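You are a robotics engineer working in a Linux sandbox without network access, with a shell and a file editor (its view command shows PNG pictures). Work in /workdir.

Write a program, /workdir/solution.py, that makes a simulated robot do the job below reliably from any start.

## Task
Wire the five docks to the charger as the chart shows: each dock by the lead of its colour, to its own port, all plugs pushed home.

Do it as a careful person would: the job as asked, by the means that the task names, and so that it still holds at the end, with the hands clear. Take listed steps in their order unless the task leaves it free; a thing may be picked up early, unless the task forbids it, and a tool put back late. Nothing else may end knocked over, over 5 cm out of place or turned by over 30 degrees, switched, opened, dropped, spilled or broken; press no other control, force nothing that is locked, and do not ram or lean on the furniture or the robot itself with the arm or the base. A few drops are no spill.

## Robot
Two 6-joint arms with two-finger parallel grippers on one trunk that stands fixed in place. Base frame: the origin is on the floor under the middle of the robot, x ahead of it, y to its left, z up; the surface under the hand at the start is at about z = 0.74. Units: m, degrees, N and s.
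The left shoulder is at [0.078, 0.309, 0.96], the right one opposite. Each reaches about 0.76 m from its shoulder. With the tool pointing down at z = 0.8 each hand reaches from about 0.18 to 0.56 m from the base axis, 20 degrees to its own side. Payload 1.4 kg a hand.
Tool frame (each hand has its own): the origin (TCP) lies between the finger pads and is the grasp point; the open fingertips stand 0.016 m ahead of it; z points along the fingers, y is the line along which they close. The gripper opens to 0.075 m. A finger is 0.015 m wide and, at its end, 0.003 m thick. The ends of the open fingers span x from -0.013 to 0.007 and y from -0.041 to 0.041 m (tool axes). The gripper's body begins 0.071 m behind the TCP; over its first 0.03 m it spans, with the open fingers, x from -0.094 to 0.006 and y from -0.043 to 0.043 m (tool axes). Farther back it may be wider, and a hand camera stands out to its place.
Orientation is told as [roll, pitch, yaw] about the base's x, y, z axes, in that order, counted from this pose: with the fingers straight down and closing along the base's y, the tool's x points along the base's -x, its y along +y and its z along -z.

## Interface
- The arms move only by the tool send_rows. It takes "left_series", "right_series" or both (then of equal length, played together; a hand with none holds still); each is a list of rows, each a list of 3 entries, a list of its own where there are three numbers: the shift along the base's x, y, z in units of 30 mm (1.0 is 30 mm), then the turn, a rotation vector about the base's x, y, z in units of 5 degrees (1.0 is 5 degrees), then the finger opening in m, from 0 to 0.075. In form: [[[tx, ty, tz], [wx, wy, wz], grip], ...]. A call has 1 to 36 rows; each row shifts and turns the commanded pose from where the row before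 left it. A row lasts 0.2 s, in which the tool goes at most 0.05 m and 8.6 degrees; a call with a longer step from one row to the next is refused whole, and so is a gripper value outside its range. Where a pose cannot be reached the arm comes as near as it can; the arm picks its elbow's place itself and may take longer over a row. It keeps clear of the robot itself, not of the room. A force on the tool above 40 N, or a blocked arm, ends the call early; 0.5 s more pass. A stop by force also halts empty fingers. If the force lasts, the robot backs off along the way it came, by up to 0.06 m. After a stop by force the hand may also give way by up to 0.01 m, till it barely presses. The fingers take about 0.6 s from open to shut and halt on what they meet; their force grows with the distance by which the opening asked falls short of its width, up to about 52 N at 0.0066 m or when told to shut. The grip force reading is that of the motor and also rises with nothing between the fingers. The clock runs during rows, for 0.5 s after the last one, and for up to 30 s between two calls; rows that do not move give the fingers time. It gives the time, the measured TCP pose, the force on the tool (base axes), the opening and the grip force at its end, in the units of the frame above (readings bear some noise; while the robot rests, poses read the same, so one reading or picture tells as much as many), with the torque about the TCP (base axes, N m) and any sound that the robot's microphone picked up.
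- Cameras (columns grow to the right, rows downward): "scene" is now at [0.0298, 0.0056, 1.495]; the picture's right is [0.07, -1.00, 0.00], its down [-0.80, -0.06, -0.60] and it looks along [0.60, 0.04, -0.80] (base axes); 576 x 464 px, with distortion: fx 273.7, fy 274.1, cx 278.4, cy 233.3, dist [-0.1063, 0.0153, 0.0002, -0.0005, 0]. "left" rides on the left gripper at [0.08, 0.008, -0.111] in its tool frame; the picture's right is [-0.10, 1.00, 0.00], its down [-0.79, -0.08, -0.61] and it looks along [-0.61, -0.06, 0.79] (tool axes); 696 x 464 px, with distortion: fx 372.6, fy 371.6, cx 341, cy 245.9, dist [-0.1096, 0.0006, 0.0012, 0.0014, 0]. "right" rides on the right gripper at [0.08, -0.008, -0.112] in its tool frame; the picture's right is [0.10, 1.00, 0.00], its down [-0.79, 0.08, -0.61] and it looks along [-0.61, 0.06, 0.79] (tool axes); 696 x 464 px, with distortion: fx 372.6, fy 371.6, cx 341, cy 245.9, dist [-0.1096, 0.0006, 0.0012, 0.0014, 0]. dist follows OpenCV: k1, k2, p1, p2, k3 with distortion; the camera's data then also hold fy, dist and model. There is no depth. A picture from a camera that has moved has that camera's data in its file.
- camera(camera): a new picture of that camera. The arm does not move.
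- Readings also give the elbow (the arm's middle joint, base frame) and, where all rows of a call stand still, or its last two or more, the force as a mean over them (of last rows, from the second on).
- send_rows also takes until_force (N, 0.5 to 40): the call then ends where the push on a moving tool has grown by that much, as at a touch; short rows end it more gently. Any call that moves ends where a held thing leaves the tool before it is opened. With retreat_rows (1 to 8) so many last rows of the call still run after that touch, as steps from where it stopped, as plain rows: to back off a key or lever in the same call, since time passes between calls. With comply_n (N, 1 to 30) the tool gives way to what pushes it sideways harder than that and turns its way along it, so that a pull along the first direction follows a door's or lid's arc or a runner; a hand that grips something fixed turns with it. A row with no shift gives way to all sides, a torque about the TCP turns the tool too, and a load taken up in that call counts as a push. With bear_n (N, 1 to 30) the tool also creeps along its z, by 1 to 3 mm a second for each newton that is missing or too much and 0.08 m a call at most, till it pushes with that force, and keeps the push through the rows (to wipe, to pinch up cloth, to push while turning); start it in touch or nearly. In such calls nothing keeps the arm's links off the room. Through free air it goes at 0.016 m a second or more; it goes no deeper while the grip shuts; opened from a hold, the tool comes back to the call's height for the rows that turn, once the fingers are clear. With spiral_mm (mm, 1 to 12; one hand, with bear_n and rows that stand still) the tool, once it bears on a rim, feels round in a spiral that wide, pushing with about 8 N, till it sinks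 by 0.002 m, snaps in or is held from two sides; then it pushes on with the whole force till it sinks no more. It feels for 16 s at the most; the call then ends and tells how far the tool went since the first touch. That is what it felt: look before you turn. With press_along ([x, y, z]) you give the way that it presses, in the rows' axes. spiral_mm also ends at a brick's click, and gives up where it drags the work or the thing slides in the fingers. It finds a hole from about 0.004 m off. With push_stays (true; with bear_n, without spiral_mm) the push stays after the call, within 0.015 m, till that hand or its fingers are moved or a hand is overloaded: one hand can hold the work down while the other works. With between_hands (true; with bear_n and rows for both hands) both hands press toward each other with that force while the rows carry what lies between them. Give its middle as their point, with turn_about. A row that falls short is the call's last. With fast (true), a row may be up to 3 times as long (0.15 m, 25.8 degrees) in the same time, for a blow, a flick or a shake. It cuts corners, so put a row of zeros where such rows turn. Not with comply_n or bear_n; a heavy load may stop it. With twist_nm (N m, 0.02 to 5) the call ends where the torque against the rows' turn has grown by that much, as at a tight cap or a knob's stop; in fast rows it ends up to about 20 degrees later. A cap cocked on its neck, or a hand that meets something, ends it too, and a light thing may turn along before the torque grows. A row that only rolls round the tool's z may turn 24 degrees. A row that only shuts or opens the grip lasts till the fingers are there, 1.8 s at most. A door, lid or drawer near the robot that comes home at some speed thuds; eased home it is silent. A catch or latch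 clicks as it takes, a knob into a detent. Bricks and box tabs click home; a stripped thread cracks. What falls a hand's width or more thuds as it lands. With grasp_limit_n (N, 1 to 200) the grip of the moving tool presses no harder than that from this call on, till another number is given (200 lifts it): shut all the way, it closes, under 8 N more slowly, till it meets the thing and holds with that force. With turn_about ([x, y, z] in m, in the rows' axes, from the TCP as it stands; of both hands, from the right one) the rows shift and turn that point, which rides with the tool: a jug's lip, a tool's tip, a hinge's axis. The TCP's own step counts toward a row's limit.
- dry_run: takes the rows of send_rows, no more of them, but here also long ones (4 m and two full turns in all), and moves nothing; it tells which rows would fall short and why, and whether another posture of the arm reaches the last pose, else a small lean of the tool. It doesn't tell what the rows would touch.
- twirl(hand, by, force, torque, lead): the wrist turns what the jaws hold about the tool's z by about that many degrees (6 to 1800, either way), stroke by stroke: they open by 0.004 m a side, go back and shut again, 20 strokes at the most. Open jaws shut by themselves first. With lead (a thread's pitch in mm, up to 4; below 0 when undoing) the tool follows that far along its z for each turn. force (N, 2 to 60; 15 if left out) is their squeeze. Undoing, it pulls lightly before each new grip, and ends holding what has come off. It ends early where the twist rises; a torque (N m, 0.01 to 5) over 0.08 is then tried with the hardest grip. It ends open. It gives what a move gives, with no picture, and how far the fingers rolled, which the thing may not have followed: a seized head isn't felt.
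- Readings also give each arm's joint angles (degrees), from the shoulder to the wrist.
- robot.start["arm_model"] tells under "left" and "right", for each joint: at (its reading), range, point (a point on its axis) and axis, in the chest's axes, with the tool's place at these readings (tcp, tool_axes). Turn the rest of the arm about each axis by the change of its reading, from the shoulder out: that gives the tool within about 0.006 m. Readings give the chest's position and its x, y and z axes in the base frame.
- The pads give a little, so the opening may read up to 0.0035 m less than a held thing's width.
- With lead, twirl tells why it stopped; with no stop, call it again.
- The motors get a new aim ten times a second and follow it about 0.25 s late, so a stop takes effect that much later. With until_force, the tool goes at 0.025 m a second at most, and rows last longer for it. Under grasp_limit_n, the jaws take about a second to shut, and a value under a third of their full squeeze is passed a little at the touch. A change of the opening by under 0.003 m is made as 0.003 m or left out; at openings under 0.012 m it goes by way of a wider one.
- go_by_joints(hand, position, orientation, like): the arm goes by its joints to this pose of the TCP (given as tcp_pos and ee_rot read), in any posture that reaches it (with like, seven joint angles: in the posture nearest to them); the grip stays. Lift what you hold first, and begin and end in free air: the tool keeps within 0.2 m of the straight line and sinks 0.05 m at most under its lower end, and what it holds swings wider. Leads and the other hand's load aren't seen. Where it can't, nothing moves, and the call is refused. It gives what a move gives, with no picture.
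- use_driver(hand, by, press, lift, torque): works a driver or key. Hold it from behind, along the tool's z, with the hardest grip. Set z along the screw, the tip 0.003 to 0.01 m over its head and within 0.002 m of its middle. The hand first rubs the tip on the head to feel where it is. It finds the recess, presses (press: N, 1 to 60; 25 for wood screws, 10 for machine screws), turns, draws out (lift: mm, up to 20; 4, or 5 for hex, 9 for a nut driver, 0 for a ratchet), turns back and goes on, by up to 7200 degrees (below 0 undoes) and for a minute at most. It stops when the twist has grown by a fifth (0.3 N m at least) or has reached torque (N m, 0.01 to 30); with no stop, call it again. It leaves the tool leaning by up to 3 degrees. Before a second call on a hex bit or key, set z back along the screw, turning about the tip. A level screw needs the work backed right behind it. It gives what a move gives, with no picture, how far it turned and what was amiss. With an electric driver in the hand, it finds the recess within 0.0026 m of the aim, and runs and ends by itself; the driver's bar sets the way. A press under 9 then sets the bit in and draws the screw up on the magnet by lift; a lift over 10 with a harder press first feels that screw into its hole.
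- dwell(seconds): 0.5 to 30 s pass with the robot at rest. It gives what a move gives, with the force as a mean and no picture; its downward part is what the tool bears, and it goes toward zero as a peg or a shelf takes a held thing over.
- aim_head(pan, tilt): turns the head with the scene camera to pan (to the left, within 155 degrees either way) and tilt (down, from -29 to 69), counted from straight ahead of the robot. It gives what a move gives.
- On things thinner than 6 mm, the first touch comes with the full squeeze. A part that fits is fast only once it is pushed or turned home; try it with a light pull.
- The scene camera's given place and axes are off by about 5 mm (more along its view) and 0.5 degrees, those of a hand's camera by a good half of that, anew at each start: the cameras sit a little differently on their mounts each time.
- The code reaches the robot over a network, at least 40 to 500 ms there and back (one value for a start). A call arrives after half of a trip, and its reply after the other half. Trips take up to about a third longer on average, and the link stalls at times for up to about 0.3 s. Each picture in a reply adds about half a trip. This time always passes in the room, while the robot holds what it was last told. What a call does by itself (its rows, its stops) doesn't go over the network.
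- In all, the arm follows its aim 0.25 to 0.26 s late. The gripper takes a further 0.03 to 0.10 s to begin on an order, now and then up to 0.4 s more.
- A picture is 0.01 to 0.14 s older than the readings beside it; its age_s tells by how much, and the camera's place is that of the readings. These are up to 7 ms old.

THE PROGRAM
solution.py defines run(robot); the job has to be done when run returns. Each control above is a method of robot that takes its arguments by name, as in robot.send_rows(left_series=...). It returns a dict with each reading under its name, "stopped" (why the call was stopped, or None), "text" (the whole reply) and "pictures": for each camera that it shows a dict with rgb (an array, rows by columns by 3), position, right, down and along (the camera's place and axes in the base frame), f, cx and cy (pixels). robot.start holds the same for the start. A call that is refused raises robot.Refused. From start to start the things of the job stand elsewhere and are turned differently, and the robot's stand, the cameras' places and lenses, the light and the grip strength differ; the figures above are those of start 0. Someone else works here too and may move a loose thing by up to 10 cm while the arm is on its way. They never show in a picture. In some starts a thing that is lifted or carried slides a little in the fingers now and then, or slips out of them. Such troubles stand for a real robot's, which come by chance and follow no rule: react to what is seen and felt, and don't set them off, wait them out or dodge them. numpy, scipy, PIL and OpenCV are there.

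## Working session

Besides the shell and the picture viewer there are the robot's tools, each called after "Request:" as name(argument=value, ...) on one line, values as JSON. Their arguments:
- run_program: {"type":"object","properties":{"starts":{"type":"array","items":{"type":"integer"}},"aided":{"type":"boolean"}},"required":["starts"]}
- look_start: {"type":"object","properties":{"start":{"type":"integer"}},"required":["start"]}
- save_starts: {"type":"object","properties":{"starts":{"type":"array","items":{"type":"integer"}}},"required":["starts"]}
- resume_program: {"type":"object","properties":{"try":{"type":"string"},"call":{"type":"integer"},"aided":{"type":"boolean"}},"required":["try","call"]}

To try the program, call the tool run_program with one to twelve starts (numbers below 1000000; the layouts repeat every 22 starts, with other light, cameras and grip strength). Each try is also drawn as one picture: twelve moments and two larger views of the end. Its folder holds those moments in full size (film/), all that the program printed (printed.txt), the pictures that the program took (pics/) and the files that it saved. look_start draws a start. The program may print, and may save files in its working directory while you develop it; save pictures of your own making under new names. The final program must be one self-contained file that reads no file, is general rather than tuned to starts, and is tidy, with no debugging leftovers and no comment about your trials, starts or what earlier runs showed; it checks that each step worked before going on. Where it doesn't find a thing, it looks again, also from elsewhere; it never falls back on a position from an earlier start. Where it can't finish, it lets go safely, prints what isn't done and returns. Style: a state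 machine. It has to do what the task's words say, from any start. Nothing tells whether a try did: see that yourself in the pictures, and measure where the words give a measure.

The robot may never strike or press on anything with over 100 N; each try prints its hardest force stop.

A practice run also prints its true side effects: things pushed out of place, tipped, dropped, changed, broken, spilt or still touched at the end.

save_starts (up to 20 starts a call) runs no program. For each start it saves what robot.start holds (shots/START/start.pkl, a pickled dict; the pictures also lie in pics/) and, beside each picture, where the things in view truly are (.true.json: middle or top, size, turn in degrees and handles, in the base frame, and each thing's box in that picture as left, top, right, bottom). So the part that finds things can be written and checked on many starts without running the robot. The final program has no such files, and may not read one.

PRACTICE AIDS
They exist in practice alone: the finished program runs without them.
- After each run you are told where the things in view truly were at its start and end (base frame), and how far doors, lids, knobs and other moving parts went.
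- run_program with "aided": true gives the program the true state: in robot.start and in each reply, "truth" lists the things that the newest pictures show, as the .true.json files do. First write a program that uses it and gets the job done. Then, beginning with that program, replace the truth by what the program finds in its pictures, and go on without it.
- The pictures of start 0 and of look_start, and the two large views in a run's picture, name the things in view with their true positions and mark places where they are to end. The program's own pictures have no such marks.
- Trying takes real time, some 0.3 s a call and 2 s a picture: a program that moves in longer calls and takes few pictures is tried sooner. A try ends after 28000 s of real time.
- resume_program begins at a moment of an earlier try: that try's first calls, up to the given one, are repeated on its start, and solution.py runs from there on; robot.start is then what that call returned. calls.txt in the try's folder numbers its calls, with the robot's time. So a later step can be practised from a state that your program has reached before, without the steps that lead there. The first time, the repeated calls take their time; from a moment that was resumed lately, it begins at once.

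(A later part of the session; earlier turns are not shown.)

```bash
cd /workdir && sed -n 330,620p src/p7_job.py; cat dev/hooks.py dev/dbg.py dev/resume.py dev/brief.py
```

```text
    def take(self, grip, guess):
        """Shuts the fingers on a plug, after a last look from just above it."""
        end, arm = self.end, grip.arm
        self.park(but=arm)
        arm.grip = WIDTH[end.kind] + 0.012
        tcp, axes = grip.pose(guess.centre, guess.yaw)
        self.go(arm, (tcp + EZ * HOVER, axes))
        arm.move((tcp + EZ * 0.025, axes), step=0.015)
        view = arm.look()
        along, up = (0.004, 0) if grip.pitch < 20 * DEG else (0.0003, 0.002)
        plug, error = fit_plug(view, self.eyes[arm].cover(view, end.lead), guess,
                               [along, 0.005, up, 3 * DEG, 0.001], glare=not grip.steep)
        if error > 0.3:
            raise Setback(f"{end.name} does not lie where it was seen")
        tcp, axes = grip.pose(plug.centre, plug.yaw)
        arm.move((tcp + EZ * 0.015, axes), (tcp, axes), step=0.008, free=False)
        arm.set_grip(0, 4)
        if not (0.009 if self.stage else WIDTH[end.kind] - 0.003) < arm.width < WIDTH[end.kind] + 0.001:
            raise Setback(f"the fingers closed to {arm.width} m on {end.name}")
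        end.plug, plug.width = plug, WIDTH[end.kind]
        self.grip, self.hold, self.taken, self.rounds = grip, Hold(plug, arm.pose), (arm, tcp, axes), 0

    def grasp(self):
        self.take(self.grip, self.end.plug)
        arm, _, axes = self.taken
        arm.move((arm.pose[0] + EZ * 0.04, axes), step=0.015, free=False)
        self.moved()
        return self.set_aside if self.stage else self.carry

    def moved(self):
        """After a lead has been moved, what lay in the way may be free."""
        self.end.fumbles = 0
        for end in self.ends:
            end.waiting = False

    def put_down(self, arm, tcp, axes):
        self.go(arm, (tcp + EZ * 0.04, axes))
        arm.move((tcp + EZ * 0.001, axes), step=0.012, free=False)
        self.taken = None
        arm.set_grip(arm.width + 0.016)
        arm.move((tcp + EZ * HOVER, axes), step=0.02)

    def set_aside(self):
        end = self.end
        self.put_down(self.grip.arm, *self.grip.pose(self.stage.centre, self.stage.yaw))
        end.plug = self.stage
        end.stages.append(self.stage)
        if end.needs_tow or end.tries >= MOST_TRIES:
            end.towed = True
            return self.choose
        return self.locate

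    def tug(self):
        """Draws a plug that cannot be seen or taken into the open, by its cord."""
        end, cord = self.end, self.table.cord(self.end.lead)
        if not len(cord):
            raise Setback(f"neither {end.name} nor its cord shows")
        cost = self.table.hazard(cord, end.lead) + abs(length(cord - end.place) - 0.08)
        cost += 10 * (0.12 - length(cord - end.other.place)).clip(0) + 10 * (0.05 - gap(cord[:, None], 0, self.fixed())).clip(0)
        near = cord[cost.argmin()]
        for view in self.views_of(near, self.nearest_first(near), LOOK_POSES, 1):
            point, direction = cord_in_view(view, self.eyes[view.arm].masks(view), end.lead, near)
            break
        else:
            raise Setback(f"no hand can look at the cord of {end.name}")
        direction *= np.sign(direction @ (end.place - point))
        piece = Plug(point - EZ * 0.002, np.arctan2(direction[1], direction[0]), 0.004)
        to_plug, moves = end.place - STAGES, STAGES - point
        cost = (self.table.hazard(STAGES, end.lead) / 2 + length(moves)
                + 5 * (length(end.place - point) + 0.08 - length(to_plug)).clip(0)
                + 3 * (0.1 - gap(STAGES[..., None, :], 0, self.fixed())).clip(0)
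                + 20 * (length(STAGES - end.other.place) - max(length(point - end.other.place), 0.25)).clip(0) * end.other.seated)
        cost = cost[..., None] + 0.1 * abs(wrap(HEADINGS - np.arctan2(to_plug[..., 1:2], to_plug[..., :1])))
        grips = [grip for grip in self.planner.open_grips(piece, self.fixed()) if grip.pitch == 0]
        grip, stage = self.planner.cheapest(grips, piece, cost, self.fixed())
        arm = grip.arm
        self.park(but=arm)
        arm.grip = 0.022
        tcp, axes = grip.pose(piece.centre - EZ * 0.001, piece.yaw)
        self.go(arm, (tcp + EZ * HOVER, axes))
        arm.move((tcp + EZ * 0.015, axes), (tcp, axes), step=0.01, free=False)
        arm.set_grip(0, 4)
        if not 0.001 < arm.width < 0.006:
            raise Setback(f"the fingers closed to {arm.width} m on the cord of {end.name}")
        self.taken = arm, tcp, axes
        arm.move((tcp + EZ * 0.04, axes), step=0.015, free=False)
        self.put_down(arm, *grip.pose(stage.centre, stage.yaw))
        self.moved()
        return self.choose

    # -- states: plugging in

    def see_hold(self):
        """Looks how the plug sits in the hand; gives the view."""
        arm = self.grip.arm
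        view = arm.look()
        if arm.width < 0.008 or self.hold.refit(view, self.eyes[arm], self.end.lead) > 0.35:
            raise Setback(f"{self.end.name} is not in the hand as it should be")
        return view

    def facing(self, tip):
        """The tool's pose that holds the plug straight with its tip at a point."""
        axes = tool_axes(0, np.clip(self.hold.pitch, *PITCH_RANGE))
        return tip - self.hold.plug((np.zeros(3), axes)).tip, axes

    def back_off(self, arm, tcp, axes, most):
        """How far, up to some most, the hand has room to draw back from a pose."""
        backs = np.arange(most, 0.005, -0.003)
        clear = room(arm, tcp - np.outer(backs[:-1], EX), axes, 0.02, self.fixtures) > 0
        return backs[np.argmax(np.r_[clear, True])]

    def carry(self):
        end, arm = self.end, self.grip.arm
        tcp, axes = self.facing(end.socket.point)
        goal = tcp - EX * self.back_off(arm, tcp, axes, 0.03) + EZ * 0.008
        if end.crossed and end.other.seated:
            high = (goal + end.other.place) / 2 * [1, 1, 0] - EX * 0.11 + EZ * (TABLE + 0.22)
            if room(arm, high, axes, 0.02, self.obstacles(arm)) > 0.02:
                self.go(arm, (high, axes))
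        self.go(arm, (goal, axes))
        if length(arm.pose[0] - goal) > 0.025:
            raise Setback(f"{end.name} is held back by its cord")
        self.see_hold()
        return self.align

    def miss(self):
        """How far the plug's tip is from the socket across its face, as the hand's camera sees it."""
        socket, view = self.end.socket, self.see_hold()
        tip = view.on_plane(view.project(self.hold.plug(view.tool).tip), 0, socket.point[0])
        return tip - socket.point - self.socket_shift(view, socket) - EZ * AIM_HEIGHTS[self.rounds]

    def align(self):
        """Taps the socket's face with the plug's tip till it lands in the socket's mouth."""
        arm, point = self.grip.arm, self.end.socket.point
        if not self.rounds:
            self.aim = self.facing(point)
        tcp, axes = self.aim
        back = self.back_off(arm, tcp, axes, 0.02)
        for tap in range(14):
            arm.move((tcp - EX * back, axes), step=0.012, free=False)
            arm.travel(np.linspace(tcp - EX * back * 0.8, tcp + EX * 0.002, 6), np.array([axes] * 6),
                       force=(np.outer([0, 0, 0, 0, 1, 2.5], EX), point), hold=3)
            miss = self.miss()
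            if abs(self.hold.pitch - np.clip(self.hold.pitch, *PITCH_RANGE)) > 3 * DEG and tap:
                raise Setback(f"{self.end.name} sits askew in the hand")
            if abs(miss).max() < 0.001 + 0.00005 * tap:
                self.aim = tcp, axes
                return self.push
            if not tap and not self.rounds:
                short = np.clip(arm.pose[0][0] - tcp[0], -0.005, 0.005)
                miss -= short * (EX + EZ * 0.7 * (short > 0))
            tcp = tcp - miss * (1 if abs(miss).max() > 0.003 else 0.7)
            if abs(self.hold.plug((tcp, axes)).tilt) > 3 * DEG:
                tcp, axes = self.facing(self.hold.plug((tcp, axes)).tip)
            if length(tcp - self.facing(point)[0]) > 0.025:
                break
        raise Setback(f"{self.end.name} does not come to its socket")

    def push(self):
        """Pushes in strokes of growing force till the plug snaps home."""
        arm, point = self.grip.arm, self.end.socket.point
        tcp, axes = self.aim
        mouth = self.hold.plug(arm.pose).tip[0]
        for force, rocking in STROKES:
            heard = len(arm.heard)
            pushes = np.r_[np.linspace(0.25, 1, 8), np.ones(6), 0.7, 0.4, 0.1, 0] * force
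            rocks = turn(1, np.r_[np.zeros(7), np.sin(np.arange(1, 7) * np.pi / 3), np.zeros(5)] * rocking * DEG)
            arm.follow(point + rocks @ (tcp - point) + EX * 0.006, rocks @ axes, (np.outer(pushes, EX), point), hold=0)
            if any("snap" in sound for sound in arm.heard[heard:]):
                return self.release
            if abs(self.miss()).max() > 0.002 and self.hold.plug(arm.pose).tip[0] < mouth + 0.003:
                break
        self.rounds += 1
        if self.rounds < len(AIM_HEIGHTS):
            return self.align
        raise Setback(f"{self.end.name} does not snap home")

    def release(self):
        arm = self.grip.arm
        tcp, axes = arm.pose
        arm.follow(tcp[None], axes[None], hold=2, free=False)
        self.taken, self.end.seated, self.end.plug = None, True, None
        arm.set_grip(arm.width + 0.012)
        arm.move((tcp + [-0.01, 0, 0.045], axes), step=0.02, free=False)
        arm.settle()
        print(f"{self.end.name} is home")
        return self.choose

    # -- states: checks, trouble and the end

    def standing_out(self, view, end):
        """How far a plug stands out from its place in its socket; without end if it is not there."""
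        guess = end.home
        try:
            guess.centre += self.socket_shift(view, end.socket)
        except Setback:
            return np.inf
        plug, error = fit_plug(view, self.eyes[view.arm].cover(view, end.lead), guess, [0.003, 0.001, 0, 0, 0], glare=True)
        return guess.centre[0] - plug.centre[0] if error < 0.35 else np.inf

    def inspect(self):
        """Looks at each plug that may or may not be home."""
        for end in sorted(self.ends, key=lambda end: end.socket.point[1]):
            if not end.doubted:
                continue
            out = np.inf
            for view in self.views_of(end.home.centre, self.nearest_first(end.home.centre), LOOK_POSES[5:], 2):
                out = min(out, self.standing_out(view, end))
                for near in self.ends:
                    if near is not end and near.doubted and near.seated and length(near.place - end.place) < 0.1:
                        near.doubted = self.standing_out(view, near) > PROUD
                if out < PROUD:
                    break
            end.doubted, end.seated = False, out < PROUD
            if not end.seated:
                print(f"{end.name} is not home")
                if out < 0.012 and end.tries < MOST_TRIES:
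                    self.end, end.plug = end, Plug(end.home.centre - EX * out, 0, WIDTH[end.kind])
                    return self.reseat
        return self.choose

    def reseat(self):
        """Takes a plug that hangs in its socket, to push it home from there."""
        end = self.end
        end.tries += 1
        self.stage, self.inspected = None, False
        self.take(Grip(self.planner.pushers(end.home)[0], PUSH_PITCH), end.plug)
        arm, tcp, axes = self.taken
        self.aim = tcp + EX * (end.socket.point[0] - end.plug.tip[0]), axes
        self.taken = arm, tcp - EX * 0.06 - EZ * (end.plug.centre[2] - LYING), axes
        return self.push

    def let_go(self):
        """Sets down what a hand holds, opens the fingers and lifts the hands off the table."""
        if self.taken and self.taken[0].width > 0.001:
            arm = self.taken[0]
            try:
                tcp, axes = arm.pose
                if length(tcp - self.end.home.centre) < 0.03:
                    arm.move((tcp - EX * self.back_off(arm, tcp, axes, 0.03), axes), step=0.012, free=False)
                if tcp[2] > TABLE + 0.022:
                    arm.settle()
                    self.put_down(*self.taken)
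            except self.troubles as trouble:
                print(f"setting down: {trouble}")
        self.taken = None
        for arm in self.arms:
            if arm.grip < 0.005:
                arm.set_grip(arm.width + 0.014)
            if arm.pose[0][2] < TABLE + HOVER:
                arm.rise(0.045)
            arm.settle()

    def recover(self):
        if self.end and any(length(arm.pose[0] - self.end.home.centre) < 0.03 for arm in self.arms):
            self.end.doubted = True
        self.let_go()
        return self.choose if self.ends else self.find_layout

    def finish(self):
        try:
            self.let_go()
            self.park()
        except self.troubles as trouble:
            print(f"finish: {trouble}")
        left = [end.name for end in self.ends if not end.seated] if self.ends else ["all the wiring"]
        print("not done: " + ", ".join(left) if left else "all five docks are wired")


def run(robot):
    Wiring(robot).run()

import time, traceback
LOG=[]
S0=np.c_[np.array([[.485,.38],[.485,.29],[.565,-.25],[.485,-.39],[.485,-.48]]+[[.565,.067-.036*k] for k in range(5)]),[.774]*10]
def nm(end): return end.name.split()[1][0].upper()+end.kind[0]
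def TR(w,end):
    return w.robot.truth.get(f"{end.name.split()[1]} {end.kind} plug")
def cmp(w,end,p):
    t=TR(w,end); s='at %s yaw %.0f w %.1f'%(p.centre.round(3)[:2],p.yaw/DEG,p.width*1e3)
    if not t: return s
    d=(p.centre-np.array(t['centre']))@turn(2,p.yaw)*1e3
    return s+' |err %s yaw %.0f ttilt %d'%(d.round(0),wrap(p.yaw-(t['yaw']+90)*DEG)/DEG,t['tilt']-90)
def slim(v):
    u=copy.copy(v); u.arm=getattr(getattr(v,'arm',None),'side','head'); u.rgb=cv2.imencode('.png',v.rgb)[1]; return u.__dict__
_fit=fit_plug
def fit_plug(*a,**k):
    p,e=_fit(*a,**k); fit_plug.err=e; fit_plug.plug=p; fit_plug.guess=a[2]; fit_plug.view=a[0]; return p,e
_fs=face_shift
def face_shift(*a):
    r=_fs(*a); face_shift.r=r; return r
class Dev(Wiring):
    def run(self):
        self.t0=time.time()
        for name in 'find_layout measure_sockets read_chart choose locate search plan grasp set_aside tug carry align push release recover finish inspect reseat'.split():
            setattr(self,name,self.logged(name,getattr(self,name)))
        try: Wiring.run(self)
        except Exception: say(traceback.format_exc()); raise
        finally:
            keep=dict(log=LOG,friction={a.side:a.friction.__dict__ for a in self.arms},models={a.side:a.model for a in self.arms},start={k:v for k,v in self.robot.start.items()})
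            if self.ends:
                keep['eyes']={getattr(k,'side',k):e.__dict__ for k,e in self.eyes.items()}
                keep['sockets']=[dict(point=s.point,face=s.face,in_dock=s.in_dock) for s in self.survey.sockets]
            pickle.dump(keep,open('log.pkl','wb'))
            say('END calls',self.robot.n,'sim %.0f'%self.robot.clock,'real %.0f'%(time.time()-self.t0),'cpu %.0f'%time.process_time(),'setbacks',self.setbacks,'seated',sum(e.seated for e in self.ends))
    def rec(self,what,view,end=None,**k):
        e=end or self.end
        LOG.append(dict(what=what,view=slim(view),n=self.robot.n,**(dict(lead=e.lead,kind=e.kind,truth=TR(self,e),socket=e.socket.point) if e else {}),
                        **{a:(b.__dict__.copy() if isinstance(b,Plug) else b) for a,b in k.items()}))
    def head_view(self,n):
        v=Wiring.head_view(self,n)
        if self.ends: self.rec('head',self.survey.place_head(v),boxes=self.fixed(),all=dict(self.robot.truth))
        return v
    def logged(self,name,f):
        def g():
            say('--',name,'#%d'%self.robot.n,'t=%.0f'%self.robot.clock,nm(self.end) if self.end else '')
            if self.robot.clock>getattr(self,'LIMIT',2200) and name=='choose': say('TIME LIMIT'); return None
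            fit_plug.view=None
            try: r=f()
            except (Setback,self.robot.Refused) as t:
                say('!! SETBACK',t); raise
            except Exception:
                say('!! ERROR',traceback.format_exc()); raise
            finally:
                if name in('grasp','reseat') and fit_plug.view:
                    say('    low %.2f'%fit_plug.err,cmp(self,self.end,fit_plug.plug),'width',self.grip.arm.width)
                    self.rec('low',fit_plug.view,guess=fit_plug.guess,plug=fit_plug.plug)
            e=self.end
            if name=='measure_sockets':
                P=np.array([s.point for s in self.survey.sockets]); c=P[7]-S0[7]; self.S=S0+np.r_[np.round(c[:2]/.05)*.05,0]
                say('socket err %.1f'%(abs(P-self.S).max()*1e3),[len(s.sightings) for s in self.survey.sockets])
            if name=='locate' and r.__name__=='plan': say('   ',cmp(self,e,e.plug),*[k.upper() for k,v in self.around.__dict__.items() if v])
            if name=='plan' and r.__name__=='grasp':
                g=self.grip; say('    grip',g.arm.side,round(g.pitch/DEG),'flip'*g.flipped,*(['stage',self.stage.centre[:2],round(self.stage.yaw/DEG)] if self.stage else []),'tow'*int(e.needs_tow))
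            return r
        g.__name__=name
        return g
    def spot(self,view,near,reach):
        r=Wiring.spot(self,view,near,reach); self.rec('top',view,near=near,reach=reach,**(dict(plug=self.end.plug) if r else {}))
        if not r: say('    notseen near',near[:2].round(2),'true',(TR(self,self.end) or {}).get('centre'))
        return r
    def see_hold(self):
        g=self.hold.plug(self.grip.arm.pose); fit_plug.view=None
        try: return Wiring.see_hold(self)
        finally:
            if fit_plug.view:
                p=self.hold.plug(fit_plug.view.tool); t=TR(self,self.end)
                self.rec('hold',fit_plug.view,guess=g,plug=p)
                say('    hold #%d %.2f'%(self.robot.n,fit_plug.err),(self.hold.rear*1e3).round(1),'lp %.0f'%(self.hold.pitch/DEG),'tilt %.0f'%(p.tilt/DEG),'true',t and t['tilt']-90)
    def standing_out(self,view,end):
        r=Wiring.standing_out(self,view,end); self.rec('home',view,end,guess=fit_plug.guess,plug=fit_plug.plug)
        say('   ',nm(end),'%.2f %.1f'%(fit_plug.err,r*1e3),'' if r<PROUD else 'OUT'); return r
    def miss(self):
        m=Wiring.miss(self); t=TR(self,self.end); true=None
        if t:
            tip=np.array(t['centre'])+0.023*np.array([1,np.sin((t['yaw']+90)*DEG),np.sin((t['tilt']-90)*DEG)])
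            true=((tip-self.S[length(self.S-self.end.socket.point).argmin()])*1e3).round(1)
        say('      miss',(m[1:]*1e3).round(1),'true',true,'shift',(face_shift.r[0][1:]*1e3).round(1),'score %.2f'%face_shift.r[1]); return m
def run(robot):
    Dev(Rec(robot)).run()

import pickle, copy
np.set_printoptions(precision=4,suppress=True,linewidth=220)
def say(*a): print(*a,file=open('say.txt','a'))
class Rec:
    """robot wrapper: counts calls, keeps truth"""
    def __init__(s,robot): s.r=robot; s.start=robot.start; s.Refused=robot.Refused; s.n=0; s.clock=0; s.truth={}; s.log=[]; s.pics=[]
    def __getattr__(s,name):
        f=getattr(s.r,name)
        def g(**k):
            r=f(**k); s.n+=1; s.clock=r.get('clock',s.clock)
            for t in r.get('truth') or []: s.truth[t['name']]=t
            if r.get('stopped'): say('STOP',r['stopped'])
            if r.get('heard'): say('HEARD',r['heard'])
            return r
        return g
def tr(robot,name):
    t=robot.truth.get(name)
    if t: say('   truth',name,t['centre'],t['yaw'],t['tilt'])
    return t
def go(A,p,R,tag='go',**k):
    p=np.array(p,float); A.move((p,R),**k); rep(A,p,R,tag)
def rep(A,p,R,tag):
    pp,RR=A.pose; say(tag,A.side,'#%d'%A.robot.n,p,'err',((pp-p)*1e3).round(1),(spin_between(RR,R)/DEG).round(1),'F',A.reply[A.side+'_contact_force'],'w',A.width)
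def T(y,p,r=0): return tool_axes(y*DEG,p*DEG,r*DEG)
CAL0={'left': [-0.000715, -0.013241, 0.008592, -0.010227, 0.003539, -0.018569, 0.003173, -0.001595, 0.000231, -0.004638, -0.014363, -0.000589, 0.004551, 0.001162, 0.001274, 0.00384, 0.001396, 0.000524, 0.0, 0.001745, 0.0, -0.0, 0.001242, 0.000614, 0.005619, 0.000425, 0.0], 'right': [-0.001831, -0.015819, -0.002902, 0.088681, -0.005294, 0.072135, 0.028257, -0.003252, -0.004753, -3e-05, -0.010557, -0.000781, -9.1e-05, 0.002093, 0.001332, 0.00384, 0.001396, 0.000524, 0.0, 0.001745, 0.0, 0.0, 0.001738, 0.003448, 0.007808, -0.000311, 0.0]}

def restore(robot,run,n):
    """a Wiring as it stood at call n of a run"""
    D=pickle.load(open(f'/workdir/runs/{run}/log.pkl','rb')); now=robot.start
    R=Rec(robot); R.start=D['start']; R.n=n; w=Dev(R)
    for a in w.arms:
        a.model=D['models'][a.side]; a.read(now); a.slack=np.zeros(6); a.command=a.q.copy(); a.adrift=True
        a.grip=0.0 if a.width<0.02 else a.width
        if 'friction' in D: a.friction.__dict__.update(D['friction'][a.side])
    w.eyes={}
    for k,e in D['eyes'].items():
        eye=Eye.__new__(Eye); eye.__dict__.update(e); w.eyes[{a.side:a for a in w.arms}.get(k,k)]=eye
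    w.survey=s=Survey.__new__(Survey); s.sockets=[]
    for d in D['sockets']:
        k=Socket(d['point'],d['in_dock']); k.face=d['face']; s.sockets.append(k)
    s.docks,s.ports=s.sockets[:5],s.sockets[5:]
    h=[r for r in D['log'] if r['what']=='head'][0]['view']; s.mount=np.r_[spin_between(np.eye(3),np.eye(3))+Rotation.from_matrix(h['told'][1].T@h['axes']).as_rotvec(),(h['origin']-h['told'][0])@h['told'][1]]
    feet=np.array([k.point for k in s.sockets])-EZ*(SOCKET_HEIGHT-TABLE)
    w.fixtures=fixture_boxes(feet[7],feet[:5]); w.planner=Planner(w.arms,w.fixtures)
    P=np.array([k.point for k in s.sockets]); c=P[7]-S0[7]; w.S=S0+np.r_[np.round(c[:2]/.05)*.05,0]
    for lead,(name,port) in enumerate(zip('blue green pink yellow red'.split(),(1,0,3,2,4))):
        f=End(lead,'flat',s.ports[port],f"the {name} lead's charger plug"); m=End(lead,'small',s.docks[lead],f"the {name} lead's dock plug")
        f.other,m.other=m,f; w.ends+=[f,m]
    w.by={nm(e):e for e in w.ends}; w.D=D
    return w
def in_hand(w,name,n):
    r=min((r for r in w.D['log'] if r['what']=='hold'),key=lambda r:abs(r['n']-n)); arm={a.side:a for a in w.arms}[r['view']['arm']]
    p=Plug.__new__(Plug); p.__dict__.update(r['plug']); w.end=w.by[name]; w.end.other.seated=True
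    tcp,axes=r['view']['tool']; w.hold=Hold(p,(tcp,axes)); w.hold.pitch=w.hold.first_pitch=np.arccos(-(axes.T@p.axes[:,2])[2])
    w.grip=Grip(arm,PUSH_PITCH); w.rounds=0; w.taken=(arm,tcp,axes); return arm
import sys,re
# brief.py run [from_call] [to_call] [-v]
V='-v' in sys.argv; A=[a for a in sys.argv if a!='-v']
L=open(f'/workdir/runs/{A[1]}/say.txt').read().split('\n')
lo=int(A[2]) if len(A)>2 else 0; hi=int(A[3]) if len(A)>3 else 1e9
n=0; out=''
for l in L:
    m=re.match(r'-- (\w+) #(\d+) t=\d+ ?(\w*)',l)
    if m: n=int(m[2])
    if not lo<=n<=hi: continue
    l=re.sub(r"the (\w+) lead's (\w)\w+ plug",lambda m:m[1][0].upper()+{'d':'s','c':'f'}[m[2]],l)
    l=re.sub(r' +',' ',l).replace('[ ','[').replace(' ]',']').replace('. ',' ').replace('.]',']')
    l=re.sub(r'stopped in row (\d+) \((\w)\w+ hand\): ',r'r\1 \2 ',l); l=re.sub(r' \(the readings.*|; the commanded.*','',l).replace('HEARD ','*').replace('the force on the tool passed its limit at ','')
    if m:
        if m[1]=='locate': out+=f'\n{m[3]} #{n}'
        elif V or m[1] in('search','tug','inspect','finish','recover','align','reseat'): out+=f' {m[1]}#{n}'
        elif m[1]=='push': out+=' push'
    elif V: out+=' '+l
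    elif l.startswith(' hold #'): pass
    elif l.startswith(' miss'): out+=' '+re.search(r'miss (\[.*?\])',l)[1]
    elif l.startswith(' low'): out+=' '+re.sub(r' at .*width','',l)
    else: out+=' '+re.sub(r' \|err.*ttilt 0| \|err.*(?= ttilt)','',l)
print(re.sub(' +',' ',out))
```

```bash
cd /workdir && ls runs | tail -30; for s in 0 2; do echo "=== $s"; python3 dev/brief.py 031_start$s | cut -c1-700; done
```

```text
024_start10
024_start13
024_start17
024_start2
024_start3
024_start4
024_start6
024_start8
024_start9
025_start9
026_start9
027_start0
028_start0
029_start0
029_start1
029_start2
029_start3
030_start1
030_start15
030_start3
030_start8
031_start0
031_start2
031_start4
031_start5
031_start6
031_start7
032_start5
033_start5
034_start5
=== 0
 socket err 5.0 [6, 7, 8, 7, 7, 6, 8, 8, 7, 6]
Rs #64 at [0.375 -0.322] yaw -93 w 12.3 grip right 43 low 0.05 0.012 align#74 [-0.8 3.2] [-0.2 0.4] push *snap
Ys #86 at [0.318 -0.256] yaw -93 w 12.5 grip right 0 stage [0.375 -0.27] -45 low 0.01 0.012
Ys #98 at [0.372 -0.27] yaw -50 w 12.5 ttilt -3 grip right 43 low 0.08 0.012 align#108 [0.3 0.1] push *snap
Ps #117 at [0.507 -0.28] yaw -91 w 12.1 grip right 43 low 0.02 0.012 align#127 [0.2 0] push *snap
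Gf #136 at [0.516 0.049] yaw 68 w 15.9 FLANKED grip left 15 flip stage [0.36 0.54] 105 tow low 0.01 0.0158
Bf #150 at [0.448 0.219] yaw 90 w 15.5 grip left 28 stage [0.39 0.54] 75 tow low 0.02 0.0156
Rf #164 at [0.38 -0.056] yaw 79 w 16.4 grip right 43 low 0.05 0.016 align#174 [-0.3 0] push *snap
Yf #183 at [0.329 0.009] yaw 82 w 16.7 grip right 43 low 0.04 0.016 align#193 [-0.2 0.3] push *snap
Pf #202 at [0.513 0.178] yaw 86 w 16.2 grip right 48 low 0.05 0.0156 align#213 [3.9 -0.7] [-0.3 2] [-0.1 0.2] push [1.1 3.8] STOP r12 r the held thing left the tool !! SETBACK Pf is not in the hand as it should be recover#226 inspect#229 Pf 0.10 2.4 OUT Pf 0.07 0.9 
Bs #235 at [0.412 0.056] yaw -83 w 12.2 FLANKED grip left 0 stage [0.42 0.03] -90 !! SETBACK the fingers closed to 0.0 m on Bs low 0.01 0.0 recover#242
Bs #246 at [0.414 0.057] yaw -86 w 13.0 FLANKED grip left 0 stage [0.435 0.03] -90 !! SETBACK the fingers closed to 0.0 m on Bs low 0.01 0.0 recover#253
Bs #257 at [0.438 0.06] yaw -73 w 12.4 tug#259
Bs #271 at [0.408 0.133] yaw -77 w 12.4 ttilt -2 FLANKED grip left 0 stage [0.42 0.15] -60 low 0.01 0.0124
Bs #283 at [0.419 0.15] yaw -57 w 12.4 ttilt -2 grip left 43 low 0.07 0.012 align#293 [0.2 0.2] push *snap
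Bf #302 at [0.4 0.543] yaw 33 w 16.4 ttilt -6 grip left 43 low 0.08 0.016 align#313 [-0.9 3] [2.5 -4.5] [-2.6 5.3] [0.7 0.3] push [0.5 0.8] *snap
Gs #333 at [0.397 0.055] yaw -88 w 12.4 grip left 43 low 0.09 0.012 align#343 [-0.6 3.2] [0.1 0.3] push *snap
Gf #355 at [0.357 0.555] yaw 43 w 16.3 grip left 43 low 0.05 0.016 align#366 [-2 4.9] [-0.2 0.4] push *snap inspect#378 Rs 0.06 -0.6 Ys 0.05 0.1 Ps 0.06 -0.7 Rf 0.03 0.3 Pf 0.09 2.9 OUT Yf 0.03 -0.1 Pf 0.09 2.6 OUT Bf 0.03 -0.2 Pf 0.08 2.0 Gf 0.03 0.1 Gs 0.06 -1.0 Bs 0.15 -0.3 finish#395 END calls 395 sim 980 real 1163 cpu 63 setbacks 3 seated 10 
=== 2
 socket err 3.4 [7, 7, 7, 7, 6, 3, 3, 4, 4, 3]
Rs #56 at [0.411 -0.137] yaw -90 w 12.1 grip right 0 stage [0.405 -0.18] -30 low 0.01 0.0121
Rs #68 at [0.407 -0.182] yaw -41 w 12.1 ttilt -5 grip right 43 low 0.11 0.0121 align#78 [1.4 2.7] [0.6 0.4] push *snap
Ys #90 at [0.372 -0.067] yaw -89 w 12.5 FLANKED PINNED
Ps #92 at [0.516 -0.144] yaw -96 w 12.6
Gf #94 at [0.319 0.392] yaw 91 w 16.1 grip left 0 stage [0.345 0.63] 90 tow low 0.01 0.0162
Ys #109 at [0.372 -0.067] yaw -89 w 12.5 PINNED
Ps #111 at [0.515 -0.144] yaw -96 w 12.6
Bf #113 at [0.541 0.303] yaw 85 w 15.8 grip left 15 stage [0.39 0.69] 75 tow low 0.01 0.0158
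Ys #128 at [0.372 -0.067] yaw -89 w 12.5 PINNED
Ps #130 at [0.492 -0.058] yaw -67 w 12.5 grip right 15 stage [0.495 -0.06] -15 low 0.01 0.0117
Ps #142 at [0.496 -0.064] yaw -33 w 12.5 grip right 43 low 0.02 0.0121 align#152 [2.2 2.8] [-0.1 -0.4] push *snap
Ys #164 at [0.372 -0.067] yaw -89 w 12.5 PINNED
Rf #166 at [0.392 0.076] yaw 80 w 16.4 ttilt -1 FLANKED grip left 0 flip stage [0.405 0.06] 90 low 0.01 0.0163
Rf #179 at [0.408 0.061] yaw 83 w 16.3 FLANKED grip left 0 stage [0.48 0.06] 60 low 0.01 0.0168
Rf #193 at [0.486 0.058] yaw 59 w 16.8 ttilt -3 FLANKED grip left 0 flip stage [0.495 0] 45 low 0.01 0.0162
Rf #205 at [0.507 0.004] yaw 44 w 16.8 ttilt -5 FLANKED PINNED
Ys #207 at [0.368 -0.077] yaw -148 w 13.3 FLANKED grip right 0 flip stage [0.375 -0.12] -30 low 0.01 0.0121
Ys #220 at [0.375 -0.126] yaw -35 w 12.1 ttilt -2 grip right 43 low 0.03 0.0121 align#230 [0.3 -0.3] push *snap
Rf #239 at [0.509 0.001] yaw 40 w 16.6 ttilt -6 grip left 43 low 0.06 0.0162 align#249 [-0.4 0.4] push [0.1 0.9] *snap
Yf #260 at [0.356 0.153] yaw 76 w 16.7 FLANKED grip left 0 stage [0.39 0.12] 30 !! SETBACK the fingers closed to 0.0 m on Yf low 0.01 0.0 recover#267
Yf #271 at [0.348 0.155] yaw 81 w 16.6 FLANKED grip left 0 stage [0.39 0.12] 30 low 0.01 0.016
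Yf #283 at [0.387 0.12] yaw 42 w 16.9 grip left 43 low 0.05 0.0162 align#293 [1.1 0.2] [0.1 0.5] push *snap
Pf #305 at [0.456 0.333] yaw 75 w 17.0 FLANKED PINNED
Pf #307 at [0.456 0.333] yaw 75 w 17.0 FLANKED PINNED grip left 15 stage [0.48 0.27] 45 low 0.01 0.016
Pf #319 at [0.477 0.27] yaw 40 w 17.1 grip left 43 low 0.03 0.016 align#329 [0.9 0.8] push *snap
Bs #338 at [0.394 0.089] yaw -98 w 12.6 ttilt -3 FLANKED grip left 0 stage [0.405 0.09] -90 low 0.01 0.0121
Bs #350 at [0.407 0.091] yaw -91 w 12.6 ttilt -3 grip left 43 low 0.20 0.0121 !! SETBACK Bs is not in the hand as it should be recover#360
Bs #366 at [0.406 0.088] yaw -102 w 13.0 ttilt -21 grip left 43 !! SETBACK Bs does not lie where it was seen low 1.39 0.025 recover#371
Bs #374 at [0.406 0.088] yaw -102 w 13.0 ttilt -21 grip left 0 stage [0.345 0.12] -90 low 0.04 0.0121
Bs #386 at [0.351 0.118] yaw -121 w 12.5 ttilt -27 grip left 43 !! SETBACK Bs does not lie where it was seen low 1.69 0.0252 recover#391
Bs #394 at [0.351 0.119] yaw -120 w 12.5 ttilt -27 grip left 0 stage [0.39 0.15] -75 low 0.09 0.0122
Bs #406 notseen near [0.39 0.15] true [0.395, 0.141, 0.753]
Bs #410 notseen near [0.4 0.57] true [0.395, 0.141, 0.753]
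Bs #414 notseen near [0.4 0.14] true [0.395, 0.141, 0.753]
Bs #418 notseen near [0.4 0.57] true [0.395, 0.141, 0.753]
Bs #422 notseen near [0.4 0.14] true [0.395, 0.141, 0.753]
Bs #426 notseen near [0.4 0.57] true [0.395, 0.141, 0.753]
Bs #430 notseen near [0.4 0.14] true [0.395, 0.141, 0.753]
Bs #434 notseen near [0.4 0.57] true [0.395, 0.141, 0.753]
Bf #438 at [0.398 0.574] yaw 85 w 16.0 grip left 43 low 0.05 0.016 align#448 [1.3 0.5] [0.3 0.5] push *snap
Gs #460 at [0.318 0.141] yaw -99 w 12.4 grip left 43 low 0.10 0.0121 align#470 [-8.5 2.3] [7.3 -0.4] [-8 0.9] [8.4 -1.5] [-7.8 1.6] [8.1 -3.1] [-8.3 0.3] [5.9 0.1] [1 0.1] push *snap
Gf #503 at [0.344 0.66] yaw 28 w 16.3 ttilt -1 grip left 43 low 0.04 0.016 align#514 [0.7 1.1] [-0.1 1] push [0.4 1.6] STOP r14 l the arm was blocked [0.4 1.8] STOP r11 l 40 N *snap inspect#531 Rs 0.07 -0.3 Ys 0.05 -0.3 Ps 0.06 0.6 Rf 0.03 -0.1 Pf 0.08 0.3 Yf 0.03 0.0 Bf 0.10 -0.7 Gf 0.03 -1.3 Gs 0.07 -0.6 finish#544 END calls 544 sim 1194 real 1551 cpu 89 setbacks 4 seated 9 
```

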